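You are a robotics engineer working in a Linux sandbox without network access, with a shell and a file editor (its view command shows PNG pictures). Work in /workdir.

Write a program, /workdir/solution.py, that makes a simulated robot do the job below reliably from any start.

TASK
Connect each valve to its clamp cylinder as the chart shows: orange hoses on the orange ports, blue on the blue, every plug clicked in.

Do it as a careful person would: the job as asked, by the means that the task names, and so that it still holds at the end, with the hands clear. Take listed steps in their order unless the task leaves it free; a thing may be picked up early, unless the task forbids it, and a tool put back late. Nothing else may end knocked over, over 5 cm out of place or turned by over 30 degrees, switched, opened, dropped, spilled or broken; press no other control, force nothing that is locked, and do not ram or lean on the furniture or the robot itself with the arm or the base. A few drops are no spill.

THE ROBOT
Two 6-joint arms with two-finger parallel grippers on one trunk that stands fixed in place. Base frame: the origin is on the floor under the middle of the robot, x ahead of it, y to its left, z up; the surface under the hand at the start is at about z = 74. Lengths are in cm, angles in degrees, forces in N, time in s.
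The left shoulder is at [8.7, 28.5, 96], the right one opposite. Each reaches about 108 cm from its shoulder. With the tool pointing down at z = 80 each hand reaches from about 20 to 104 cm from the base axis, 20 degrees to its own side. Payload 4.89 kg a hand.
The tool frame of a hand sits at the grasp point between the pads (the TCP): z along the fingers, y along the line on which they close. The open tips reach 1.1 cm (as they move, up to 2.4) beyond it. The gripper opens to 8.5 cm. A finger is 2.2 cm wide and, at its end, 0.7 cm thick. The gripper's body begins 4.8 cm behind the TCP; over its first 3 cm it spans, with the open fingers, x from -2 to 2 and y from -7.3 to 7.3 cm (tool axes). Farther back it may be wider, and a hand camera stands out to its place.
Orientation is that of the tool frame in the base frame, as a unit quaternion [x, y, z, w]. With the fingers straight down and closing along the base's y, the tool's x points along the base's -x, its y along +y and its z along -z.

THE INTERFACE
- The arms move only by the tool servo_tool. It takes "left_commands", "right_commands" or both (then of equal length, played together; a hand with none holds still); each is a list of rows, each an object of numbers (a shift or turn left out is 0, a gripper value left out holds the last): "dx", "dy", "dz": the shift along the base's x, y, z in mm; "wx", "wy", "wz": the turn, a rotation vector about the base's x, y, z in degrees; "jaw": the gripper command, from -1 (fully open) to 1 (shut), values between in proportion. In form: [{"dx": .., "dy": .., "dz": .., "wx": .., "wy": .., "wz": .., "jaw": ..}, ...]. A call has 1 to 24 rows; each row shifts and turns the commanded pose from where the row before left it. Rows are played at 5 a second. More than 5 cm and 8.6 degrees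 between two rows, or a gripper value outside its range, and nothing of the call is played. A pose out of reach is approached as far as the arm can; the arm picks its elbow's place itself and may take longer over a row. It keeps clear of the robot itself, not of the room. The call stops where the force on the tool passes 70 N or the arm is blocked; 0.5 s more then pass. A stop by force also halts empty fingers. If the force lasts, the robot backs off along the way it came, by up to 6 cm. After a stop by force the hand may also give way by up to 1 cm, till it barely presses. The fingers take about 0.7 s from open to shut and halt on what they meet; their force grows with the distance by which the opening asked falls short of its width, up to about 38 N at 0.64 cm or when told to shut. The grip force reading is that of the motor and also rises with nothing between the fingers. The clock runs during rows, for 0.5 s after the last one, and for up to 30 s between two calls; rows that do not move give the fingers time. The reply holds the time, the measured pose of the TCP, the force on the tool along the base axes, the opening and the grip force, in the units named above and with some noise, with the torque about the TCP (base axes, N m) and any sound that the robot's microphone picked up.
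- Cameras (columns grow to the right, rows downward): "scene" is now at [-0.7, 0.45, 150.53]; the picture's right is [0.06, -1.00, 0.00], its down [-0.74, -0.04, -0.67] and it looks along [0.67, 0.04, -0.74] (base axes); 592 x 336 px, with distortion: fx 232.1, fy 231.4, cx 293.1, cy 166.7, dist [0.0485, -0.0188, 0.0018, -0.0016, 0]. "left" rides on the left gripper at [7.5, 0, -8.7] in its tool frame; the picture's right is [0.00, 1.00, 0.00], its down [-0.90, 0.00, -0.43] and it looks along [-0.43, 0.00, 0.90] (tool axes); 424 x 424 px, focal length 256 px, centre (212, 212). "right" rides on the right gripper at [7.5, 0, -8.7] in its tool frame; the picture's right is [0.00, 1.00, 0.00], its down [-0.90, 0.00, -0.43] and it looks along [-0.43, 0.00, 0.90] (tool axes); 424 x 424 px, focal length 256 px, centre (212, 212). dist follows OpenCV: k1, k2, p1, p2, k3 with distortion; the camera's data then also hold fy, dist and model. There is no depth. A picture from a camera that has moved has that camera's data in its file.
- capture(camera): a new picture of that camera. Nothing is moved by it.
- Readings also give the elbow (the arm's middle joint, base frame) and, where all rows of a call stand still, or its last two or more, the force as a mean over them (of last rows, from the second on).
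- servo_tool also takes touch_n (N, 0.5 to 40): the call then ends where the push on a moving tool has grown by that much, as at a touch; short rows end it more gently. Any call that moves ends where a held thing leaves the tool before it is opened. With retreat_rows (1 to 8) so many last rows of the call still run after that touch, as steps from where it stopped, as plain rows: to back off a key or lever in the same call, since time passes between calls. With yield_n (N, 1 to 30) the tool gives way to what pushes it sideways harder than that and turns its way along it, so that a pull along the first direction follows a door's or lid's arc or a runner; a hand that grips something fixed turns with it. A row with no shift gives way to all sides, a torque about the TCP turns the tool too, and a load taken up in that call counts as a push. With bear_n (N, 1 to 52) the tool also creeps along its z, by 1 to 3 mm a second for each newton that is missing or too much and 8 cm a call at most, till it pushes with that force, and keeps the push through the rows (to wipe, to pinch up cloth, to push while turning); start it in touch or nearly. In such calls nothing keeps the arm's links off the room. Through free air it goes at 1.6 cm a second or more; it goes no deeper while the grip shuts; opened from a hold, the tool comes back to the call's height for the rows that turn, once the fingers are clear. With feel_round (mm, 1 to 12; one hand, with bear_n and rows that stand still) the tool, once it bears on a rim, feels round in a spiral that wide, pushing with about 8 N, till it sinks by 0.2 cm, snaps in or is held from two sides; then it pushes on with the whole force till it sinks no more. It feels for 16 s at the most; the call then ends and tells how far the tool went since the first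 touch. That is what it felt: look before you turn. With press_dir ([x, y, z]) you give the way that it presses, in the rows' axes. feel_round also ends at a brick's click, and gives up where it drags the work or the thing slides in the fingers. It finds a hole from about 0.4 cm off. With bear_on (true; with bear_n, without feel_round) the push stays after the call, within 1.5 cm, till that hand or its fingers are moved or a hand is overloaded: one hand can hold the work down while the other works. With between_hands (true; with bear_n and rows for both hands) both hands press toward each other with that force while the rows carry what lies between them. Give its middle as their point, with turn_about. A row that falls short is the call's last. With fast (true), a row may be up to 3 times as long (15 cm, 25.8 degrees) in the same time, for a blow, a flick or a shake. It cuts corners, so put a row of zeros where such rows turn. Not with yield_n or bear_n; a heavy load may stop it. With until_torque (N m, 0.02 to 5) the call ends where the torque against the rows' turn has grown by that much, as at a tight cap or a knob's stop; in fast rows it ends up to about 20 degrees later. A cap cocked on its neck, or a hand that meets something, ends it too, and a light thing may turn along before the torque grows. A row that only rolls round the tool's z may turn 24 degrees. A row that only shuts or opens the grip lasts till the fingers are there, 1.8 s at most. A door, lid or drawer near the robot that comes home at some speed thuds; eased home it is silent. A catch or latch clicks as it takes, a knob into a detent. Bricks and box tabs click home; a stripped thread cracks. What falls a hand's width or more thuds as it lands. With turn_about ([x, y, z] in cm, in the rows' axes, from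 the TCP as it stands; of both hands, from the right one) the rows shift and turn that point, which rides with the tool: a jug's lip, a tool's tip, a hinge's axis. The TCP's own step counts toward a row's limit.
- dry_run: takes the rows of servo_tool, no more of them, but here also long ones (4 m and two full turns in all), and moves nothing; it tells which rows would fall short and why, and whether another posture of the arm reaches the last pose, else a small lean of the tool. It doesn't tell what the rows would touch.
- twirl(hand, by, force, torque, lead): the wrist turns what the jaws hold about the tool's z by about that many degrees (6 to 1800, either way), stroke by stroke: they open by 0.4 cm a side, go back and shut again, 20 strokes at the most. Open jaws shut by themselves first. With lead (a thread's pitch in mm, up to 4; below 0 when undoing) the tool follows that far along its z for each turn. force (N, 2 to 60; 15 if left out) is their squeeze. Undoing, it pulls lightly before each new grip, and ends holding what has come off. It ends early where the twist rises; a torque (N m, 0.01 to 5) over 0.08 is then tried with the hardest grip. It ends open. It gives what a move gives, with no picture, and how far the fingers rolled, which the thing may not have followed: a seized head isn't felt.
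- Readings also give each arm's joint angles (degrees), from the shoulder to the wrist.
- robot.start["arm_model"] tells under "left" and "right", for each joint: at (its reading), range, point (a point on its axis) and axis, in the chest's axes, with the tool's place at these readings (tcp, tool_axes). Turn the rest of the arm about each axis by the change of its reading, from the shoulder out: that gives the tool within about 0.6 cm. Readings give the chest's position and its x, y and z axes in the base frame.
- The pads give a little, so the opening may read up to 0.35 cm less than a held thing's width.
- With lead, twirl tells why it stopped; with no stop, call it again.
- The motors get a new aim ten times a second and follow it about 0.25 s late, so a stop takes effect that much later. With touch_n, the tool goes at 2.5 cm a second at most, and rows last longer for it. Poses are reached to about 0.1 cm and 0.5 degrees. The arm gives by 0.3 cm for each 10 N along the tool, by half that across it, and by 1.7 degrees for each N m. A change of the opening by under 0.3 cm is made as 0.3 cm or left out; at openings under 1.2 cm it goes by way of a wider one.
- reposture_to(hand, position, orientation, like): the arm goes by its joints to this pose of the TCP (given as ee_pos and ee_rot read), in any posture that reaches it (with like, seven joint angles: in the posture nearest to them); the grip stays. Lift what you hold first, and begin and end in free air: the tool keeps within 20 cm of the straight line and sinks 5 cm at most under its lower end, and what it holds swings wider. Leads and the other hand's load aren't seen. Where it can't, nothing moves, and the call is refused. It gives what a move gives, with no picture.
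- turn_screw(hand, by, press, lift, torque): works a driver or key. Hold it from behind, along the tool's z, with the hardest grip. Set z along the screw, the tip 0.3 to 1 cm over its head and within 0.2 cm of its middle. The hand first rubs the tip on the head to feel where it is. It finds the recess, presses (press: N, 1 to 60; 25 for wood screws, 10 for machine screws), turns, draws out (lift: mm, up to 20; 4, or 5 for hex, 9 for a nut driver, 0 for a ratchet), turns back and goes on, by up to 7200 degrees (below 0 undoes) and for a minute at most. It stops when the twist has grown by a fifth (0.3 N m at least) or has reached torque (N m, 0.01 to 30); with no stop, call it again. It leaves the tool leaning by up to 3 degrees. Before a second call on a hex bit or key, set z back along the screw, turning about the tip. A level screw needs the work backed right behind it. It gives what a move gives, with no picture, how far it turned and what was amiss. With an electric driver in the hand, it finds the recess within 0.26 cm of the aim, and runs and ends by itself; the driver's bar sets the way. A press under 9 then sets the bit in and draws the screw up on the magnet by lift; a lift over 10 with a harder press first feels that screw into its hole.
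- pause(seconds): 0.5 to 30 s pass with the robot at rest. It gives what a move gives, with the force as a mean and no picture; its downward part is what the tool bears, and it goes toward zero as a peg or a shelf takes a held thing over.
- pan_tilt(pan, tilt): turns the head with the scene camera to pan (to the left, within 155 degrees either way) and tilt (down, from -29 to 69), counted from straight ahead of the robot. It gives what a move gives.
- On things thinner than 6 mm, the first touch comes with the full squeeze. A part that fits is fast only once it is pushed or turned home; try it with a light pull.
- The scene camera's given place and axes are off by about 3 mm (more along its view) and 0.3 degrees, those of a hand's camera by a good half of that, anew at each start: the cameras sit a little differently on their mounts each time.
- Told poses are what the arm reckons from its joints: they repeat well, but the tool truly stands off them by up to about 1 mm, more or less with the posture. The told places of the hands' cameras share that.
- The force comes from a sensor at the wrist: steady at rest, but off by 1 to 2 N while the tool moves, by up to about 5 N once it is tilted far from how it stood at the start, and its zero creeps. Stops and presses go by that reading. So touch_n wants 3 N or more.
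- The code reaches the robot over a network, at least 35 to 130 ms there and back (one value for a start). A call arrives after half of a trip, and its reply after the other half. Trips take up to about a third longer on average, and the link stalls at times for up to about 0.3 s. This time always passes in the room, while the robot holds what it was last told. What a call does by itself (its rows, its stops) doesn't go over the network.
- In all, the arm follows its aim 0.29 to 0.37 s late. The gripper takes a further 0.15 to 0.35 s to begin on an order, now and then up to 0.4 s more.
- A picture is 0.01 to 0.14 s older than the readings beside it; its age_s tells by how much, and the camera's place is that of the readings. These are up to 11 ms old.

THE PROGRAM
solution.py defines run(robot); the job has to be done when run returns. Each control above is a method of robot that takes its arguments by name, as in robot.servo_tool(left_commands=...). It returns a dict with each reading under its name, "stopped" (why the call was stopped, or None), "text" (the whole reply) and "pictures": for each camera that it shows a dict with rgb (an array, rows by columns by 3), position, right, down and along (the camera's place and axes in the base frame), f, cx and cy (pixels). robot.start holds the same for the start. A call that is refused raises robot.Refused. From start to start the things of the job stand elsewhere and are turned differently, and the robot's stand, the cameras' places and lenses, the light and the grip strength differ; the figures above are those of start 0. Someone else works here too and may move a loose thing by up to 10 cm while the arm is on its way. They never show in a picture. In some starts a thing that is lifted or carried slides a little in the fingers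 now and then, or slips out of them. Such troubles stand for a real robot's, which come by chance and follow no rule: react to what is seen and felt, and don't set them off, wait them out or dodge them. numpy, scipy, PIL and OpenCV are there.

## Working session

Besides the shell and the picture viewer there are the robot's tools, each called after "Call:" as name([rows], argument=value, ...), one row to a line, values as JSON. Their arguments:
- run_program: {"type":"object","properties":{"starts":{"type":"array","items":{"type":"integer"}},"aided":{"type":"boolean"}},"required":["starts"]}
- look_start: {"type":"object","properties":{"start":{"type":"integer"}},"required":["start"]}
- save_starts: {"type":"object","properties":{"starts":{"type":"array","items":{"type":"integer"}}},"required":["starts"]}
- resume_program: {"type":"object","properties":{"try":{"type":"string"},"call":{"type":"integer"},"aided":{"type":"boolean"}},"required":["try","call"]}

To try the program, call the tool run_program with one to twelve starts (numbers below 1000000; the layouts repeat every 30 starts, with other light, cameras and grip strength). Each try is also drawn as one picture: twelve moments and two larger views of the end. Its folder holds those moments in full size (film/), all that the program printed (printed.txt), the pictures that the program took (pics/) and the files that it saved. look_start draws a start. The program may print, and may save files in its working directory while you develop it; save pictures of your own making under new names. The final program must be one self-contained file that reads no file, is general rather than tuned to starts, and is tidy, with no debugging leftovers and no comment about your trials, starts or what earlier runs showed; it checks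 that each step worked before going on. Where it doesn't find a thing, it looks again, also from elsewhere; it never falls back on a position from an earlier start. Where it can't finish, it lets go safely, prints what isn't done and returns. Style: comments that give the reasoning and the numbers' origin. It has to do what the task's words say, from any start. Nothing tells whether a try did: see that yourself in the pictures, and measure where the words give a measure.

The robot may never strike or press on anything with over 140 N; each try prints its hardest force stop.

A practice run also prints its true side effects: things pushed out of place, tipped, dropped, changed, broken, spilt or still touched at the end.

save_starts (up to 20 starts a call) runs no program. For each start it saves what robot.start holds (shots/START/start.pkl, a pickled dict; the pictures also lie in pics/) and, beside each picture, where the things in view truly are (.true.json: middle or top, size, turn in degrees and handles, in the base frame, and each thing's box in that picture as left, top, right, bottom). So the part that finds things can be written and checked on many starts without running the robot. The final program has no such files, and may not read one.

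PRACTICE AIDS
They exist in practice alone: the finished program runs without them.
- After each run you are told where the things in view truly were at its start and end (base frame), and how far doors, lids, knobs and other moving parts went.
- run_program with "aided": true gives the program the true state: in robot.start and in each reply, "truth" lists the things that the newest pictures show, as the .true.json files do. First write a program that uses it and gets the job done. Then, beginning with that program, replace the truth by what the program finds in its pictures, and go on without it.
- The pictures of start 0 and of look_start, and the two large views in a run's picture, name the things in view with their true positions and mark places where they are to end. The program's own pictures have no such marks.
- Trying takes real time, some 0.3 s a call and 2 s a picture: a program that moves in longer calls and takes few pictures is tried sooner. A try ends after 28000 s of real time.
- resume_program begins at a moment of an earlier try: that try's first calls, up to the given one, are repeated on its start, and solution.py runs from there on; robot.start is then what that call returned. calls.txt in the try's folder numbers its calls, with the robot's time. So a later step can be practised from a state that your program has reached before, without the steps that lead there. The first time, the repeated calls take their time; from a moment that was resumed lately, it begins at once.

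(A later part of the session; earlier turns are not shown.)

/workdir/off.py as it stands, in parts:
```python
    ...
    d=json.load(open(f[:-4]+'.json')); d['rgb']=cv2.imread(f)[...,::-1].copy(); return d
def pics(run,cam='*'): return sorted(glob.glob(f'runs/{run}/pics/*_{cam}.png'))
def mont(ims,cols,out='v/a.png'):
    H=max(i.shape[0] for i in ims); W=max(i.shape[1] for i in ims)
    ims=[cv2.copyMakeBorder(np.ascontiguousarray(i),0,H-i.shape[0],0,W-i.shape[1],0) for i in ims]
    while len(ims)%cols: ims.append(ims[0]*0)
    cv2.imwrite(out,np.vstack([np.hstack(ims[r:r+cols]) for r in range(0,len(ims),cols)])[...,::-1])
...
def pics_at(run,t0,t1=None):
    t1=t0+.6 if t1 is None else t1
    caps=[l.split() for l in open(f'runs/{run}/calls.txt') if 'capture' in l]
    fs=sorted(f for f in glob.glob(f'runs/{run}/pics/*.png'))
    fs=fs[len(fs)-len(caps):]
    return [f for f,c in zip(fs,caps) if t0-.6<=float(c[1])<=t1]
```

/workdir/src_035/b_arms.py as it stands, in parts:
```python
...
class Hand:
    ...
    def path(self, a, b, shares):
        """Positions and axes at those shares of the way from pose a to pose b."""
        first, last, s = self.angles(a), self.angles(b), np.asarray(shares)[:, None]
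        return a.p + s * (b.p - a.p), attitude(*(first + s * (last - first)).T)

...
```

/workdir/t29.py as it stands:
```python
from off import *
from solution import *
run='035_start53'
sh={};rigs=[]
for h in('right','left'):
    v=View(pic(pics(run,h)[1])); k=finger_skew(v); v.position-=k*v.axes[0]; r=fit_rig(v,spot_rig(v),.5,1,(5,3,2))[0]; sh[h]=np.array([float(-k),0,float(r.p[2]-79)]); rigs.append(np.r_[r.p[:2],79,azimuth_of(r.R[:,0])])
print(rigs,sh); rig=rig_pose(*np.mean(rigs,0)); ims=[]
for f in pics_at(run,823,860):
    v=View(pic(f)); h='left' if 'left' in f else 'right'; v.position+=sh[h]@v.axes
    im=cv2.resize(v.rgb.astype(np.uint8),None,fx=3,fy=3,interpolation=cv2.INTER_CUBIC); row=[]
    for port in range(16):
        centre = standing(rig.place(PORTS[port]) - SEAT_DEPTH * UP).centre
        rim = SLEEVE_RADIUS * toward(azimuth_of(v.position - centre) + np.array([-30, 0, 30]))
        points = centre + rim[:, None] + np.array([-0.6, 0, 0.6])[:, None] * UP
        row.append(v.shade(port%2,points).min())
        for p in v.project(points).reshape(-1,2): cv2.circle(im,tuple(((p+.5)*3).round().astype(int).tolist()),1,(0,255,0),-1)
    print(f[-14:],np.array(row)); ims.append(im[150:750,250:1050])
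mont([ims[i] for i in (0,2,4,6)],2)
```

View /workdir/v/a.png

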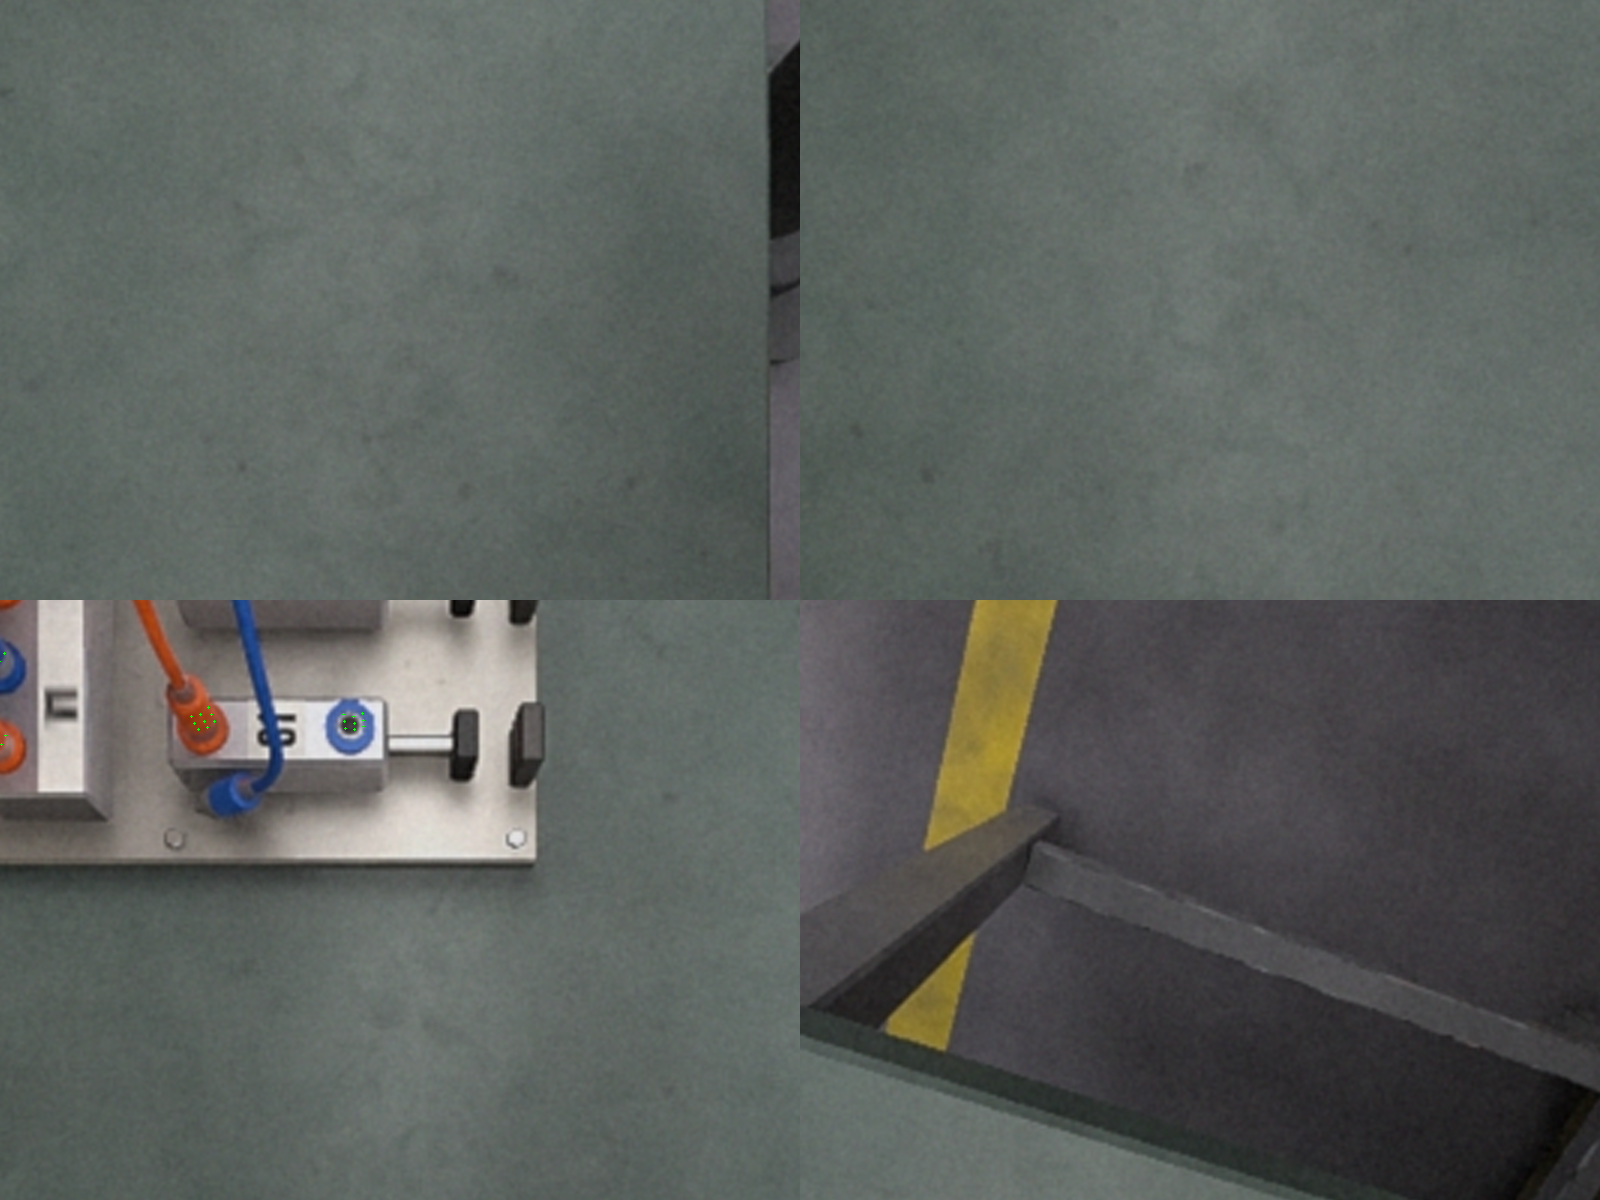

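```bash
cd /workdir && python - <<'E'
s=open('off.py').read()
s=s.replace("def pics(run,cam='*'): return sorted(glob.glob(f'runs/{run}/pics/*_{cam}.png'))","def pics(run,cam='*'): return sorted(glob.glob(f'runs/{run}/pics/*_{cam}.png'),key=lambda f:int(os.path.basename(f).split('_')[0]))")
s=s.replace("fs=sorted(f for f in glob.glob(f'runs/{run}/pics/*.png'))","fs=pics(run)")
open('off.py','w').write(s)
E
python t29.py
```

```text
[array([84.89, -4.76, 79.  ,  0.28]), array([84.95, -4.61, 79.  ,  0.29])] {'right': array([-0.25,  0.  ,  0.38]), 'left': array([ 0.09,  0.  , -0.14])}
s/509_left.png [ 0.21  0.06  0.19 -0.49  0.12  0.05 -0.31  0.06 -0.35  0.13  0.16  0.13  0.13  0.09  0.12  0.07]
s/512_left.png [ 0.14  0.06  0.21  0.03 -0.03 -0.31  0.11 -0.44  0.23  0.14  0.13  0.11  0.15  0.08 -0.33  0.02]
s/515_left.png [ 0.18  0.06  0.11  0.04  0.12 -0.21 -0.06 -0.24  0.2   0.12  0.16  0.14  0.12  0.06  0.11  0.06]
s/518_left.png [ 0.23  0.12  0.21  0.11 -0.29  0.1   0.16  0.08  0.26  0.2  -0.39  0.12  0.19  0.13  0.16  0.09]
/523_right.png [ 0.35  0.18  0.26  0.18  0.37  0.12  0.15 -0.05  0.37  0.26  0.32  0.16  0.25  0.22  0.21  0.24]
/526_right.png [ 0.39  0.29  0.32  0.19  0.27 -0.51 -0.4   0.09  0.32  0.21  0.24  0.19  0.35  0.23  0.23  0.22]
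/529_right.png [ 0.33 -0.05 -0.24  0.16  0.12  0.14  0.22  0.19 -0.36  0.18  0.32  0.12  0.3   0.19  0.29  0.12]
/532_right.png [ 0.35  0.17  0.36  0.18 -0.06  0.14  0.19 -0.15  0.39  0.27 -0.39  0.15 -0.37  0.17  0.26  0.14]
```

View /workdir/v/a.png

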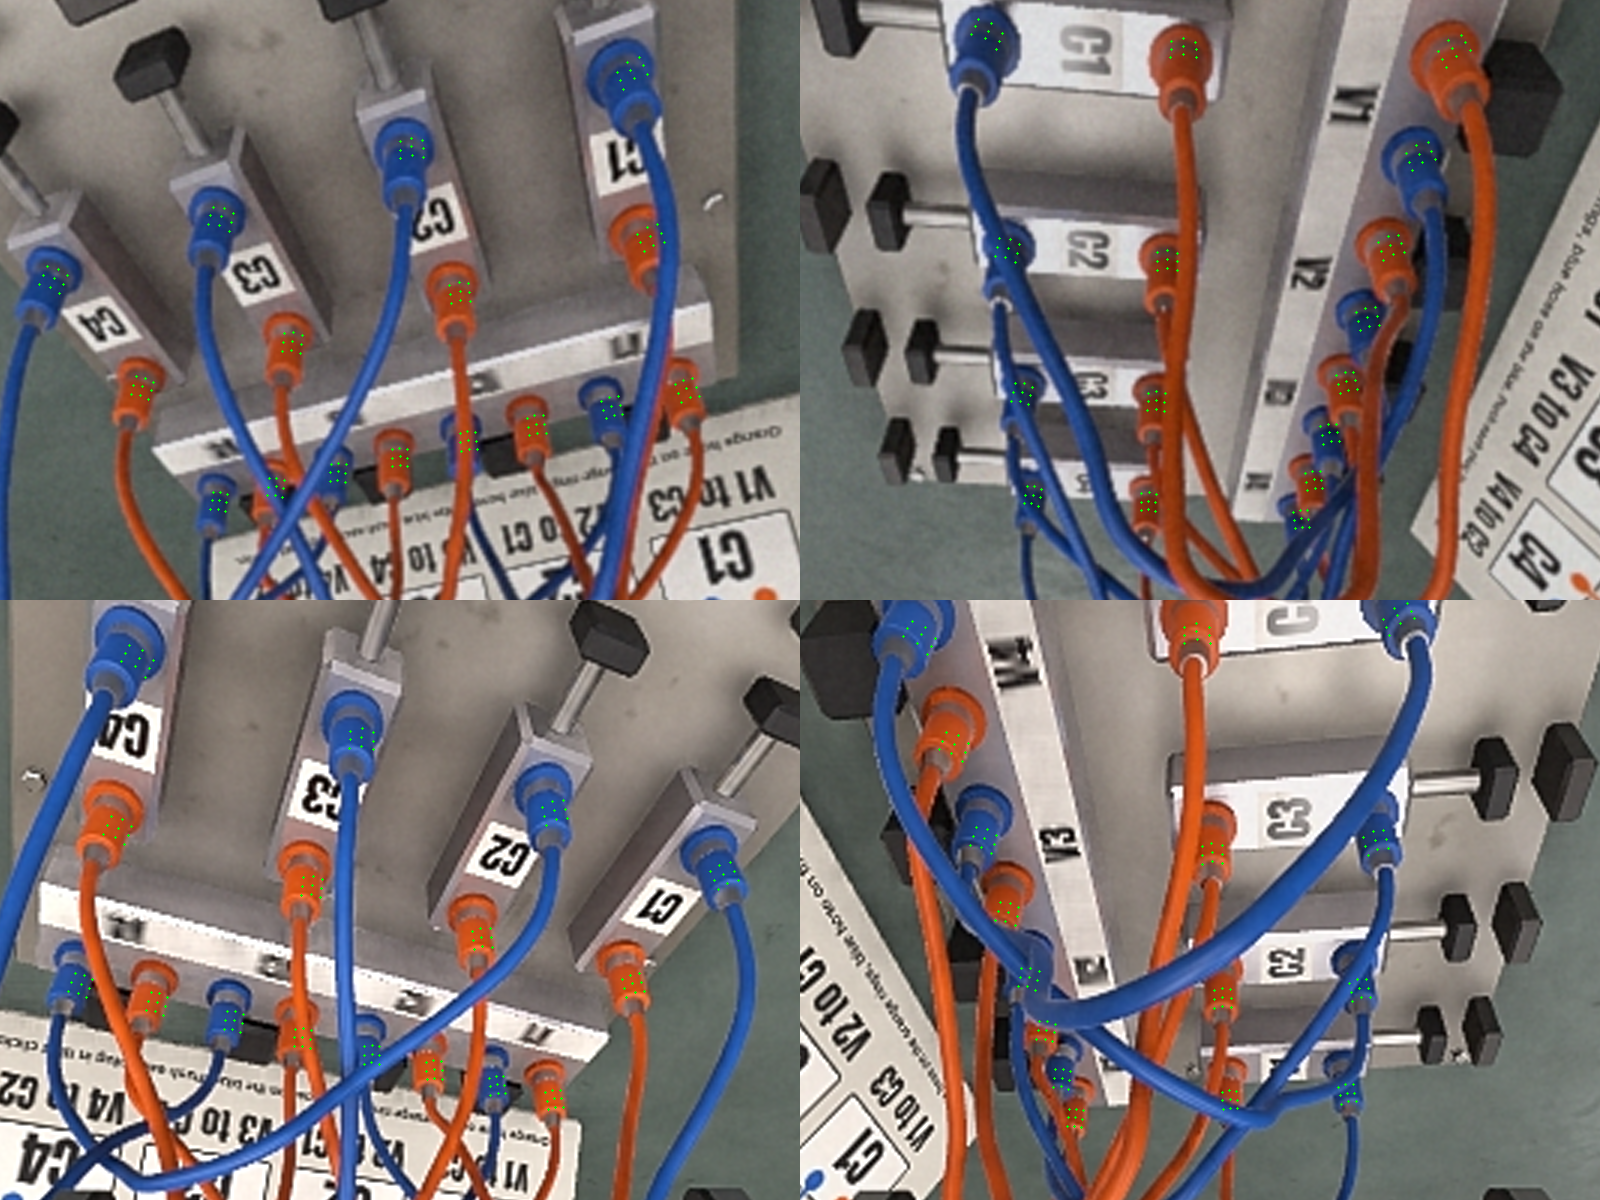

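```bash
cd /workdir && ./lf 035_start59 0 2000 190 | grep -E "Pick|TROUBLE|set_down|find_hang|BLOCKED|draw_out" | head -34; python - <<'E'
from off import *
fs=pics('035_start59'); a=pics_at('035_start59',30,45)[:3]
L=[float(l.split()[0]) for l in open('runs/035_start59/log.txt') if l.split()[1:2]==['draw_out']]
b=pics_at('035_start59',L[-1]-50,L[-1]+14)
mont([cv2.imread(f)[...,::-1] for f in [fs[3]]+a+b[-12:]],4)
E
```

```text
 42.1 -> (Pick(-24.0,Loose(Plug[ 69.62 -19.29 74.79][ 0.37 -0.93 -0. ],1,side1,w0,x0),right,Grasp(3.3,slant70,[-0.19 0. 1.94],3.2)),[2])
 82.2 TROUBLE in take : the plug is not where it should be
 114.8 find_hang True Plug[ 7.4 -0. -9.32][-0.18 -0.05 -0.98] turn -76 true plugs rel 
 118.1 TROUBLE in take : the plug is not where it should be
 141.5 find_hang True Plug[ 7.35 0. -9.34][-0.16 -0.05 -0.99] turn -79 true plugs rel 
 154.9 TROUBLE in take : the plug is not where it should be
 193.3 find_hang True Plug[ 7.47 0. -9.39][-0.16 -0.06 -0.99] turn -78 true plugs rel 
 278.1 -> (Pick(-1.4,Loose(Plug[91.35 30.9 74.79][-0.12 -0.99 -0.01],0,side1,w1,x1),left,Grasp(0.0,slant36,[-0.57 0. 1.89],3.2)),[2])
 362.7 -> (Pick(0.5,Loose(Plug[61.58 31.37 74.79][-0.13 -0.99 0. ],0,side-1,w1,x0),left,Grasp(0.0,slant36,[-0.57 0. 1.89],3.2)),[2])
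 445.3 -> (Pick(0.7,Loose(Plug[81.21 30.44 74.79][-0.44 -0.9 -0. ],1,side1,w1,x0),left,Grasp(0.0,slant36,[-0.57 0. 1.89],3.2)),[2])
 531.3 -> (Pick(0.1,Loose(Plug[ 77.79 -21.82 74.79][-0.38 0.92 -0. ],0,side1,w1,x0),right,Grasp(0.0,slant36,[-0.57 0. 1.89],3.2)),[2])
 618.1 -> (Pick(0.1,Loose(Plug[53.92 23.61 74.79][-0.25 -0.97 0. ],1,side1,w1,x0),left,Grasp(0.0,slant36,[-0.57 0. 1.89],3.2)),[2])
 700.1 -> (Pick(0.7,Loose(Plug[ 56.31 -23.58 74.79][-0.68 0.73 -0. ],0,side1,w1,x0),right,Grasp(0.0,slant36,[-0.57 0. 1.89],3.2)),[2])
 833.3 draw_out 
 838.9 TROUBLE in draw_out : the hose is not where it should be
 892.3 draw_out 
 902.7 TROUBLE in draw_out : the hose is not where it should be
 960.6 draw_out 
 965.9 TROUBLE in draw_out : the hose is not where it should be
1019.0 draw_out 
1029.4 TROUBLE in draw_out : the hose is not where it should be
1087.5 draw_out 
1097.5 TROUBLE in draw_out : the hose is not where it should be
1155.7 draw_out 
1162.0 TROUBLE in draw_out : the hose is not where it should be
1215.3 draw_out 
1220.7 TROUBLE in draw_out : the hose is not where it should be
1274.1 draw_out 
1285.2 TROUBLE in draw_out : the hose is not where it should be
1343.7 draw_out 
1354.6 TROUBLE in draw_out : the hose is not where it should be
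1412.7 draw_out 
1418.5 TROUBLE in draw_out : the hose is not where it should be
1471.7 draw_out 
```

View /workdir/v/a.png

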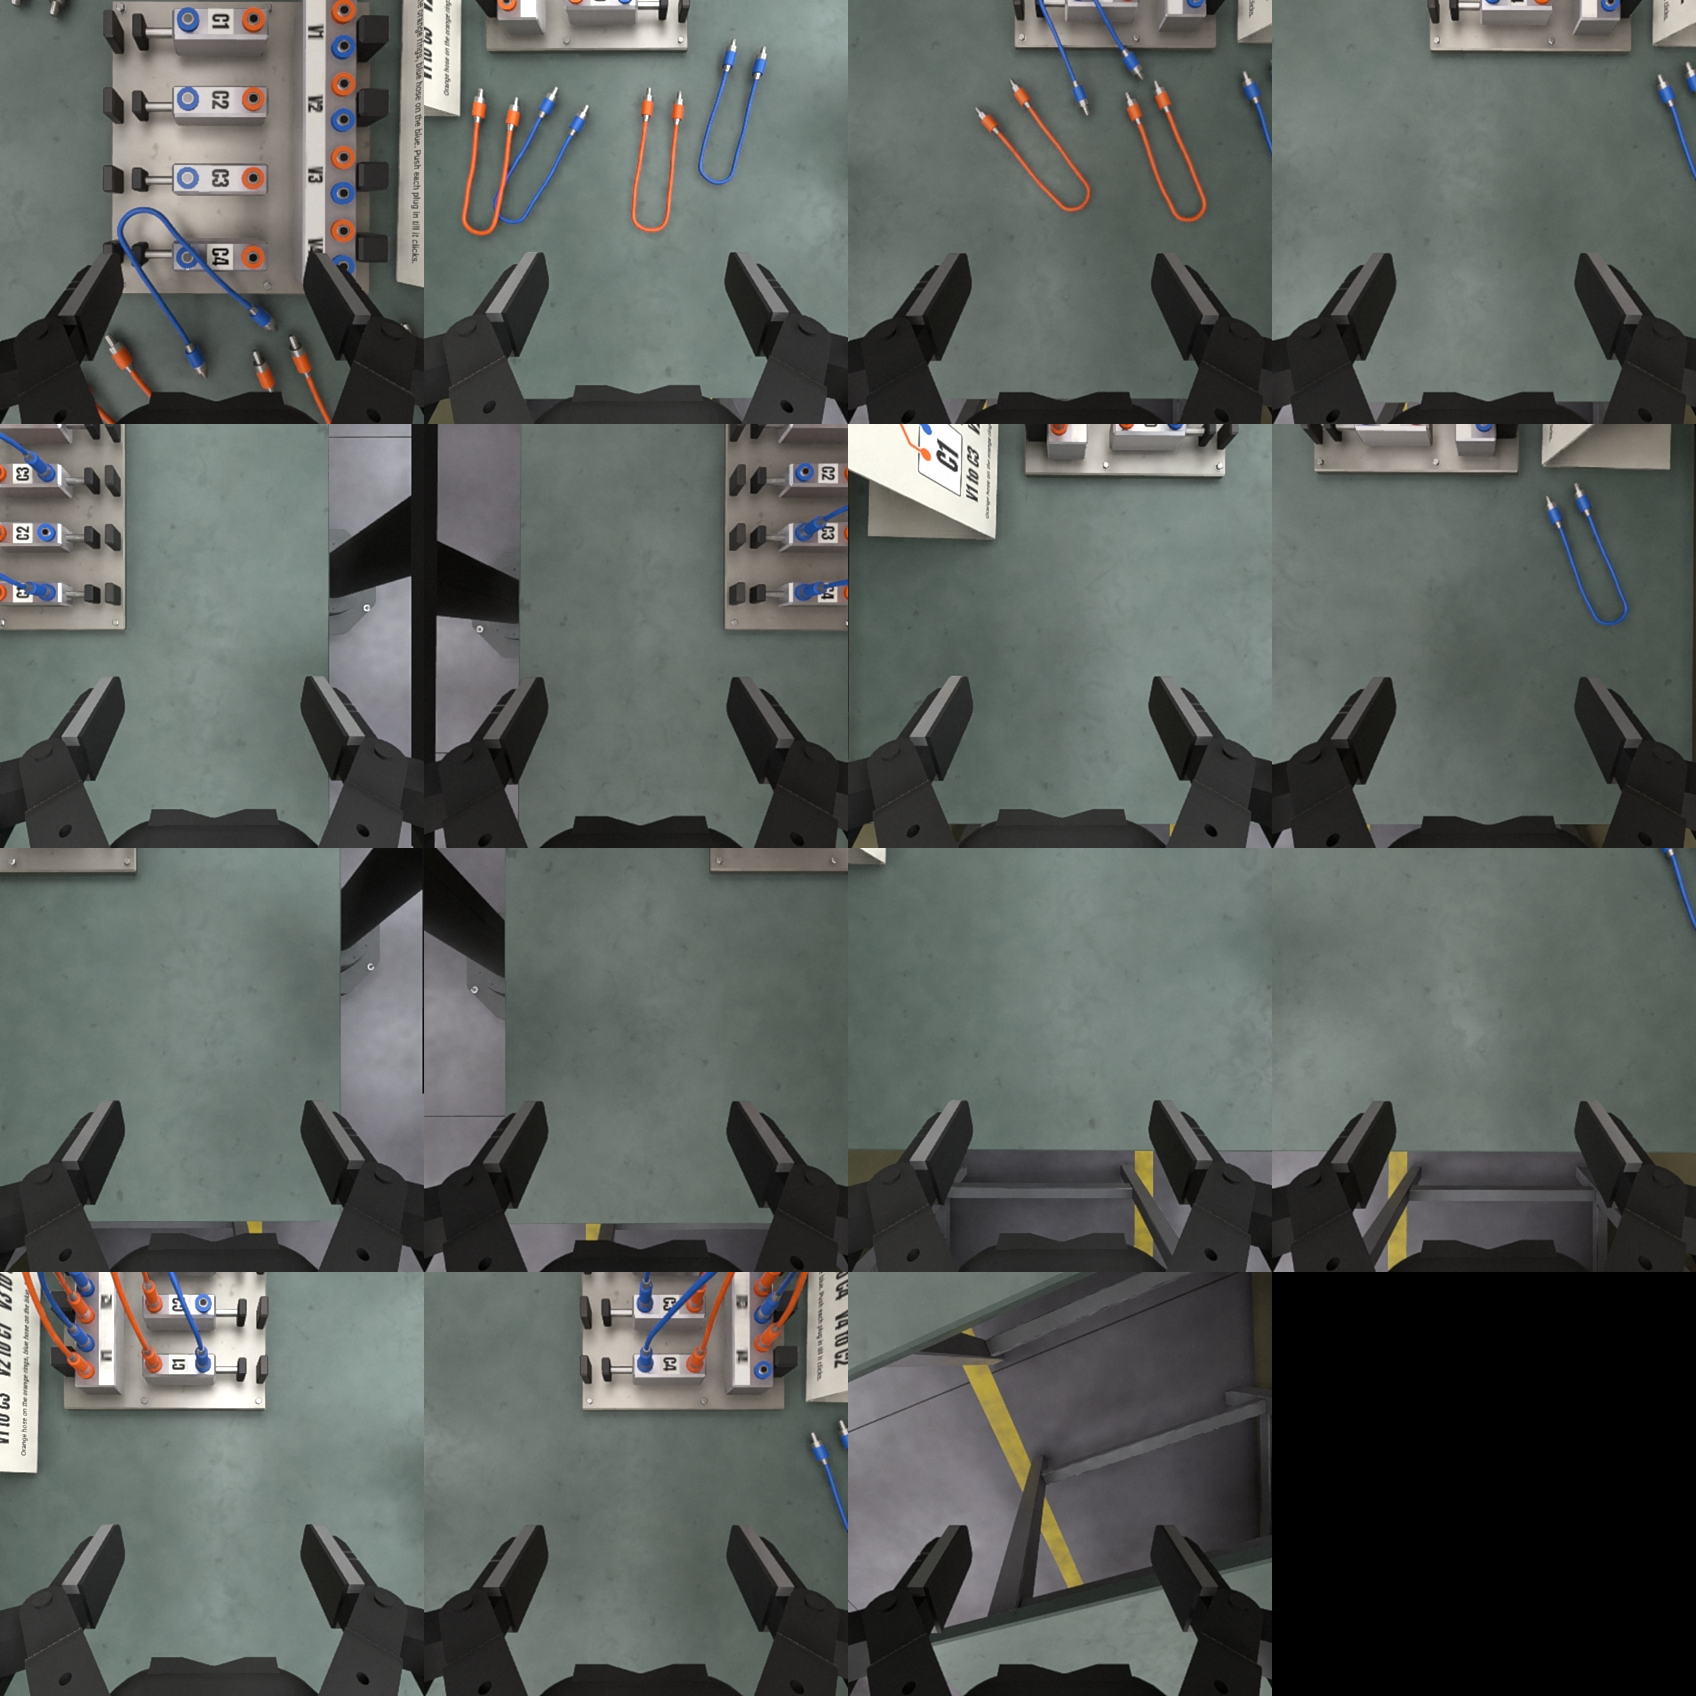

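```bash
cd /workdir && wc -l src/*.py && cat src/a_geometry.py src/b_arms.py
```

```text
  179 src/a_geometry.py
  202 src/b_arms.py
  100 src/c_view.py
  212 src/d_vision.py
   92 src/e_bench.py
  161 src/f_plan.py
  637 src/g_job.py
   14 src/x_data.py
  118 src/y_debug.py
    8 src/z_f2.py
   33 src/z_faults.py
   18 src/z_resume.py
 1774 total
"""Connects the valves of a clamp rig to its cylinders with eight hoses, as the chart behind it shows.

The rig is found by the pattern of its coloured rings, and the chart is read by following its lines.
The hoses then go on one by one, in the order that keeps the grippers clearest of those already there:

1. One hand takes a plug from the bench, turns it tip down and carries it to the front of the rig.
2. The other hand takes the plug that hangs free, so that no loose end can catch on anything.
3. Each hand looks at its port from close by, feels for the hole and pushes till the plug is heard to click.

At the end the rig is looked over for all 16 plugs. A step that fails raises Trouble; the hands then
draw back, and the job goes on from what they hold and what is on the rig.
"""
from collections import namedtuple
from contextlib import suppress
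from itertools import combinations, islice, permutations, product

import cv2
import numpy as np
from scipy.spatial.transform import Rotation
from scipy.special import expit

# ---------------------------------------------------------------- sizes (cm, degrees)
# The sizes of the parts were measured in the hand cameras' pictures.
TABLE = 74.0                     # given by the task
ORANGE, BLUE = 0, 1
COLOUR_NAMES = ("orange", "blue")

# The rig's frame: origin in the middle of the valves' row of ports, at the ports' top;
# x away from the robot, y to the left. Valves and cylinders count from the left, as
# they do on the chart. Ports 0 to 7 are the valves', 8 to 15 the cylinders';
# even ones are orange, odd ones blue.
PORTS = np.array([(0, y + side, 0) for y in (11.1, 3.7, -3.7, -11.1) for side in (1.8, -1.8)]
                 + [(x, y, 0) for y in (12, 4, -4, -12) for x in (-9.1, -15.7)], float)
PORT_HEIGHT = 5.0                # over the table
RING_OUTER, RING_INNER, RING_THICK = 1.1, 0.63, 0.35
RIG_LOW, RIG_HIGH = np.array([-24.0, -15.5, -5.0]), np.array([5.0, 15.5, 0.0])
# The chart stands behind the valves' row and leans back.
CHART_BEHIND, CHART_LEAN, CHART_HEIGHT, CHART_HALF = 8.5, 28, 30.5, 21.0

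# A plug, from its tip: metal nose and collar, coloured sleeve, metal ferrule, hose.
SLEEVE_RADIUS, SLEEVE_HALF, HOSE_RADIUS = 0.8, 1.0, 0.3
TIP_AHEAD = 3.2                  # the tip, from the sleeve's middle
SEAT_DEPTH = 1.4                 # the tip of a plug that has clicked in, under the port's top
PLUG_TOP = 3.7                   # and the end of its ferrule, over the port's top

PAD_HALF, PAD_END = 1.1, 2.35    # the pads in the tool frame, when nearly shut
OPEN = 8.52                      # the widest opening

UP = np.array([0.0, 0.0, 1.0])


class Trouble(Exception):
    """A step has not worked; the job takes stock and goes on from what it finds."""


class Blocked(Trouble):
    """A move has ended short of its goal."""


class NotSeen(Trouble):
    """A plug is not where it was expected."""


# ---------------------------------------------------------------- geometry
def unit(v):
    return v / np.linalg.norm(v, axis=-1, keepdims=True)


def dot(a, b):
    return np.sum(a * b, axis=-1)


def toward(azimuth):
    """The level direction at that angle from the base's x."""
    a = np.radians(azimuth)
    return np.stack([np.cos(a), np.sin(a), np.zeros_like(a)], -1)


def azimuth_of(v):
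    return np.degrees(np.arctan2(v[..., 1], v[..., 0]))


def wrap(angle):
    return (angle + 180) % 360 - 180


def angle_between(a, b):
    return np.degrees(np.arccos(np.clip(dot(unit(a), unit(b)), -1, 1)))


def yawed(azimuth):
    return Rotation.from_euler("z", azimuth, degrees=True).as_matrix()


def attitude(azimuth, tilt, bank=0.0):
    """Tool axes with the camera's side toward azimuth and the gripper leaning that way by tilt."""
    angles = np.stack(np.broadcast_arrays(azimuth, tilt, bank + 180.0), -1)
    return Rotation.from_euler("ZYX", angles, degrees=True).as_matrix()


def frame(z, x):
    """Axes with that z, and with x as near to the given one as it can be."""
    z = unit(z)
    x = unit(x - z * dot(x, z))
    return np.column_stack([x, np.cross(z, x), z])


class Pose(namedtuple("Pose", "p R")):
    """A frame's origin and its axes (the columns of R), in the base frame."""

    def place(self, local):
        return self.p + np.asarray(local) @ self.R.T

    def local(self, point):
        return (np.asarray(point) - self.p) @ self.R

    def shifted(self, step):
        return Pose(self.p + step, self.R)

    def backed(self, distance):
        return self.shifted(-distance * self.R[:, 2])

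    def at_height(self, z):
        return self.shifted((z - self.p[2]) * UP)


class Plug(namedtuple("Plug", "centre axis")):
    """The middle of a plug's sleeve and the direction of its tip."""

    @property
    def tip(self):
        return self.centre + TIP_AHEAD * self.axis

    def behind(self, distance):
        return self.centre - distance * self.axis

    def seen_from(self, pose):
        return Plug(pose.local(self.centre), self.axis @ pose.R)

    def carried_by(self, pose):
        return Plug(pose.place(self.centre), pose.R @ self.axis)


def standing(tip):
    return Plug(tip + TIP_AHEAD * UP, -UP)


def grip_for(slant, depth, ahead=0.0):
    """Where a plug is to lie in the tool frame.

    It is slanted against the fingers, so that its hose passes the gripper's body and the
    hand's camera sees it from the side; a slant below zero has the tip point away from the
    camera. Its axis runs `depth` inside the pads' rear corner. Their front corner is 1.35
    before the sleeve's middle, or by `ahead` more: 1.35 leaves it 0.45 over the port when
    the plug is home.
    """
    s, c = np.sin(np.radians(abs(slant))), np.cos(np.radians(slant))
    axis, across, mirror = np.array([s, 0, c]), np.array([c, 0, -s]), (np.sign(slant), 1, 1)
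    along = PAD_HALF * s + PAD_END * c - 1.35 - ahead
    aside = -PAD_HALF * c - PAD_END * s + depth
    return Plug((along * axis + aside * across) * mirror, axis * mirror)


HANGING_GRIP = grip_for(40, 1.25)
# Where the free plug comes to rest when the held one points down and the hose bends toward x. The hose
# keeps the plane of its bend; the plug's weight draws it to 7.5 aside and 9.2 lower, leaning by 9 degrees.
USUAL_HANG = Plug(np.array([7.5, 0, -9.2]), unit(np.array([-0.16, 0, -1])))


def pose_for(grip, plug, side):
    """The tool pose that puts a plug held as `grip` at `plug`, with the gripper toward `side`."""
    R = frame(plug.axis, side) @ frame(grip.axis, -UP).T
    return Pose(plug.centre - R @ grip.centre, R)


def box_distance(points, low, high):
    return np.linalg.norm(np.maximum(np.maximum(low - points, points - high), 0), axis=-1)


# ---------------------------------------------------------------- the arms
# Spheres (x, y, z, radius; tool frame) round the gripper behind its fingers, as the other
# hand's camera shows it: camera and stalk, cable box, finger linkages, body and wrist.
GRIPPER = np.array([(7.5, 0, -8.7, 2.1), (5, 0, -10.5, 1.3), (-3.8, 0, -8.5, 2.0),
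                    (0, 3.6, -4, 2.2), (0, -3.6, -4, 2.2), (0, 0, -8.5, 3.9),
                    (0, 0, -13, 4.0), (0, 0, -18, 4.2)])
# Their radii, and those of the spheres that stand for the wrist's three joints, the elbow and the forearm.
RADII = np.r_[GRIPPER[:, 3], 6, 8.5, 6, 7, 7, 5, 5, 5]
CAMERA = np.array([7.5, 0, -8.7])
CAMERA_TILT = 25.4               # between the camera's view and the fingers


class Hand:
    """One arm: its geometry, its camera's correction, and the plug that it holds."""

    def __init__(self, name, start):
        self.name = name
        self.side = 1 if name == "left" else -1
        self.lens_shift = np.zeros(3)    # the camera's true place from its told one, along its own axes
        self.grip = None         # the held plug, in the tool frame
        self.turn = 0.0          # with that plug tip down: the gripper's lean, from the way the hose bends
        self.hang = None         # and where the hose's other plug then hangs, as in USUAL_HANG
        self.sure = False        # whether that grip is good for plugging in
        model = start["arm_model"][name]
        # Of the seven joints listed, the third is fixed.
        joints = np.delete(np.array(model["point"], float), 2, 0) + start["chest position"]
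        normal = unit(np.array(model["axis"][1], float))
        tcp = np.array(model["tcp"]) + start["chest position"]
        roll_axis, bend_axis = (unit(np.array(model["axis"][i], float)) for i in (6, 5))
        centre = joints[4] + bend_axis * dot(joints[5] - joints[4], bend_axis)

        def span(a, b):
            return np.linalg.norm(np.cross(b - a, normal))

        self.shoulder = joints[0]
        self.upper, self.fore = span(joints[1], joints[2]), span(joints[2], joints[3])
        self.knuckle = span(joints[3], centre)
        self.offset = dot(centre - joints[0], normal)
        self.length = abs(dot(tcp - centre, roll_axis))

    def posture(self, p, R):
        """For many tool poses: the arm's heading, how far (degrees) its joints stay from their
        limits and from singular postures, and the centres of the spheres round its links."""
        centre = p - self.length * R[:, :, 2]
        arm = centre - self.shoulder
        level = np.maximum(np.hypot(arm[:, 0], arm[:, 1]), abs(self.offset))
        heading = azimuth_of(arm) - np.degrees(np.arcsin(self.offset / level))
        ahead, normal = toward(heading), toward(heading + 90)
        knuckle = unit(np.cross(R[:, :, 2], normal))
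        wrist = centre - self.knuckle * knuckle
        fore_end = wrist - self.offset * normal
        reach = np.linalg.norm(fore_end - self.shoulder, axis=1)
        line = unit(fore_end - self.shoulder)
        along = (self.upper ** 2 - self.fore ** 2 + reach ** 2) / (2 * reach)
        out = np.sqrt(np.maximum(self.upper ** 2 - along ** 2, 0))
        elbow = self.shoulder + along[:, None] * line + out[:, None] * np.cross(line, normal)
        fold = np.degrees(np.arccos(np.clip(
            (reach ** 2 - self.upper ** 2 - self.fore ** 2) / (2 * self.upper * self.fore), -1, 1)))
        bend = angle_between(R[:, :, 2], normal)
        roll = angle_between(R[:, :, 0], -knuckle)
        slack = np.min([fold - 15, 155 - fold, bend - 20, 160 - bend, 170 - roll,
                        dot(line, ahead) * 90], axis=0)
        links = [centre, wrist, fore_end, elbow, elbow + self.offset * normal]
        links += [fore_end + (elbow - fore_end) * k / 4 for k in (1, 2, 3)]
        gripper = p[:, None] + GRIPPER[:, :3] @ R.transpose(0, 2, 1)
        return heading, slack, np.concatenate([gripper, np.stack(links, 1)], 1)

    def angles(self, pose):
        """Azimuth, tilt and bank. The roll joint ends where the camera's side points along the
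        arm, so the azimuth is counted from there: between two such, the wrist never winds up."""
        azimuth, tilt, bank = Rotation.from_matrix(pose.R).as_euler("ZYX", degrees=True)
        heading = self.posture(pose.p[None], pose.R[None])[0][0]
        return np.array([heading + (azimuth - heading) % 360, tilt, wrap(bank - 180)])

    def path(self, a, b, shares):
        """Positions and axes at those shares of the way from pose a to pose b."""
        first, last, s = self.angles(a), self.angles(b), np.asarray(shares)[:, None]
        return a.p + s * (b.p - a.p), attitude(*(first + s * (last - first)).T)

    def sweep(self, *poses, samples=8):
        """The joints' least slack and the links' spheres on the way through those poses."""
        legs = [self.path(a, b, np.linspace(0, 1, samples)) for a, b in zip(poses, poses[1:])]
        p, R = map(np.concatenate, zip(*legs)) if legs else (poses[0].p[None], poses[0].R[None])
        _, slack, centres = self.posture(p, R)
        return slack.min(), centres


def camera_pose(position, azimuth, tilt):
    """The tool pose that puts its camera at that position."""
    R = attitude(azimuth, tilt)
    return Pose(np.asarray(position) - R @ CAMERA, R)


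def jaw_command(gap):
    return float(1 - 2 * gap / OPEN)


def rows_along(p, R):
    """The rows that lead through those positions and axes."""
    turns = Rotation.from_matrix(R[1:] @ R[:-1].transpose(0, 2, 1)).as_rotvec(degrees=True)
    return [dict(zip(("dx", "dy", "dz", "wx", "wy", "wz"), map(float, row)))
            for row in np.c_[10 * np.diff(p, axis=0), turns]]


class Driver:
    """Plays moves on the robot and keeps its latest readings."""

    def __init__(self, robot):
        self.robot = robot
        self.now = robot.start
        self.sounds = []
        self.left, self.right = self.hands = [Hand(name, robot.start) for name in ("left", "right")]

    def other(self, hand):
        return self.right if hand is self.left else self.left

    def reading(self, hand, name):
        return np.array(self.now[f"{hand.name}_{name}"], float)

    def pose(self, hand):
        return Pose(self.reading(hand, "ee_pos"), Rotation.from_quat(self.reading(hand, "ee_rot")).as_matrix())

    def holds(self, hand):
        return abs(self.reading(hand, "finger_gap") - 2 * SLEEVE_RADIUS) < 0.3

    def held(self, hand):
        return hand.grip.carried_by(self.pose(hand))

    def note(self, reply):
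        self.now = reply
        if reply.get("heard"):
            self.sounds.append(str(reply["heard"]))

    def heard(self, *words):
        """Whether such a sound has come since it was last asked for."""
        found = [sound for sound in self.sounds if any(word in sound for word in words)]
        self.sounds = [sound for sound in self.sounds if sound not in found]
        return bool(found)

    def play(self, rows, **options):
        """One call with {hand: rows}; tells why it stopped, if it did."""
        try:
            self.note(self.robot.servo_tool(**{f"{hand.name}_commands": r for hand, r in rows.items()}, **options))
        except self.robot.Refused as refusal:
            raise Blocked(f"a move was refused: {refusal}") from refusal
        for hand in self.hands:
            if hand.grip is not None and not self.holds(hand):
                hand.grip = None
                raise Trouble(f"the plug slipped out of the {hand.name} hand")
        return self.now["stopped"]

    def move(self, goals, step=4.8, jaw=None, **options):
        """Brings {hand: pose} there together, at up to `step` cm a row. Each call starts and ends
        gently, so that a hanging hose swings little; that puts its top speed at 1.5 times the mean."""
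        starts = {hand: self.pose(hand) for hand in goals}
        rows_needed = 1.5 * max(max(np.linalg.norm(goal.p - starts[hand].p) / step,
                                    np.linalg.norm(hand.angles(goal) - hand.angles(starts[hand])) / 8.0)
                                for hand, goal in goals.items())
        calls = max(1, int(np.ceil(rows_needed / 24)))
        t = np.linspace(0, 1, max(2, int(np.ceil(rows_needed / calls))) + 1)
        for call in range(calls):
            rows, ends = {}, {}
            for hand, goal in goals.items():
                p, R = hand.path(starts[hand], goal, (call + t * t * (3 - 2 * t)) / calls)
                rows[hand], ends[hand] = rows_along(p, R), p[-1]
                if jaw is not None:
                    rows[hand][0]["jaw"] = jaw_command(jaw)
            stopped = self.play(rows, **options)
            short = max(np.linalg.norm(self.pose(hand).p - end) for hand, end in ends.items())
            if stopped or short > 1.0:
                raise Blocked(f"a move ended early: {stopped or 'out of reach'}")

    def move_toward(self, goals, **options):
        """Like move, for goals that need not be reached. Hands that hinder each other go one by one."""
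        try:
            self.move(goals, **options)
        except Blocked:
            for hand in goals if len(goals) > 1 else ():
                with suppress(Blocked):
                    self.move({hand: goals[hand]}, **options)

    def would_reach(self, hand, *poses):
        """Asks the robot, which also knows its trunk and shoulders, about the way through up to six poses."""
        rows = [row for a, b in zip((self.pose(hand),) + poses, poses)
                for row in rows_along(*hand.path(a, b, np.linspace(0, 1, 5)))]
        try:
            return "fall short" not in self.robot.dry_run(**{f"{hand.name}_commands": rows})["text"]
        except self.robot.Refused:
            return False

    def open_to(self, hands, gap):
        self.play({hand: [{"jaw": jaw_command(gap)}] for hand in hands})

    def picture(self, camera):
        return View(self.robot.capture(camera=camera)["pictures"][camera])

    def look(self, hand):
        view = self.picture(hand.name)
        view.position += hand.lens_shift @ view.axes
        return view
```

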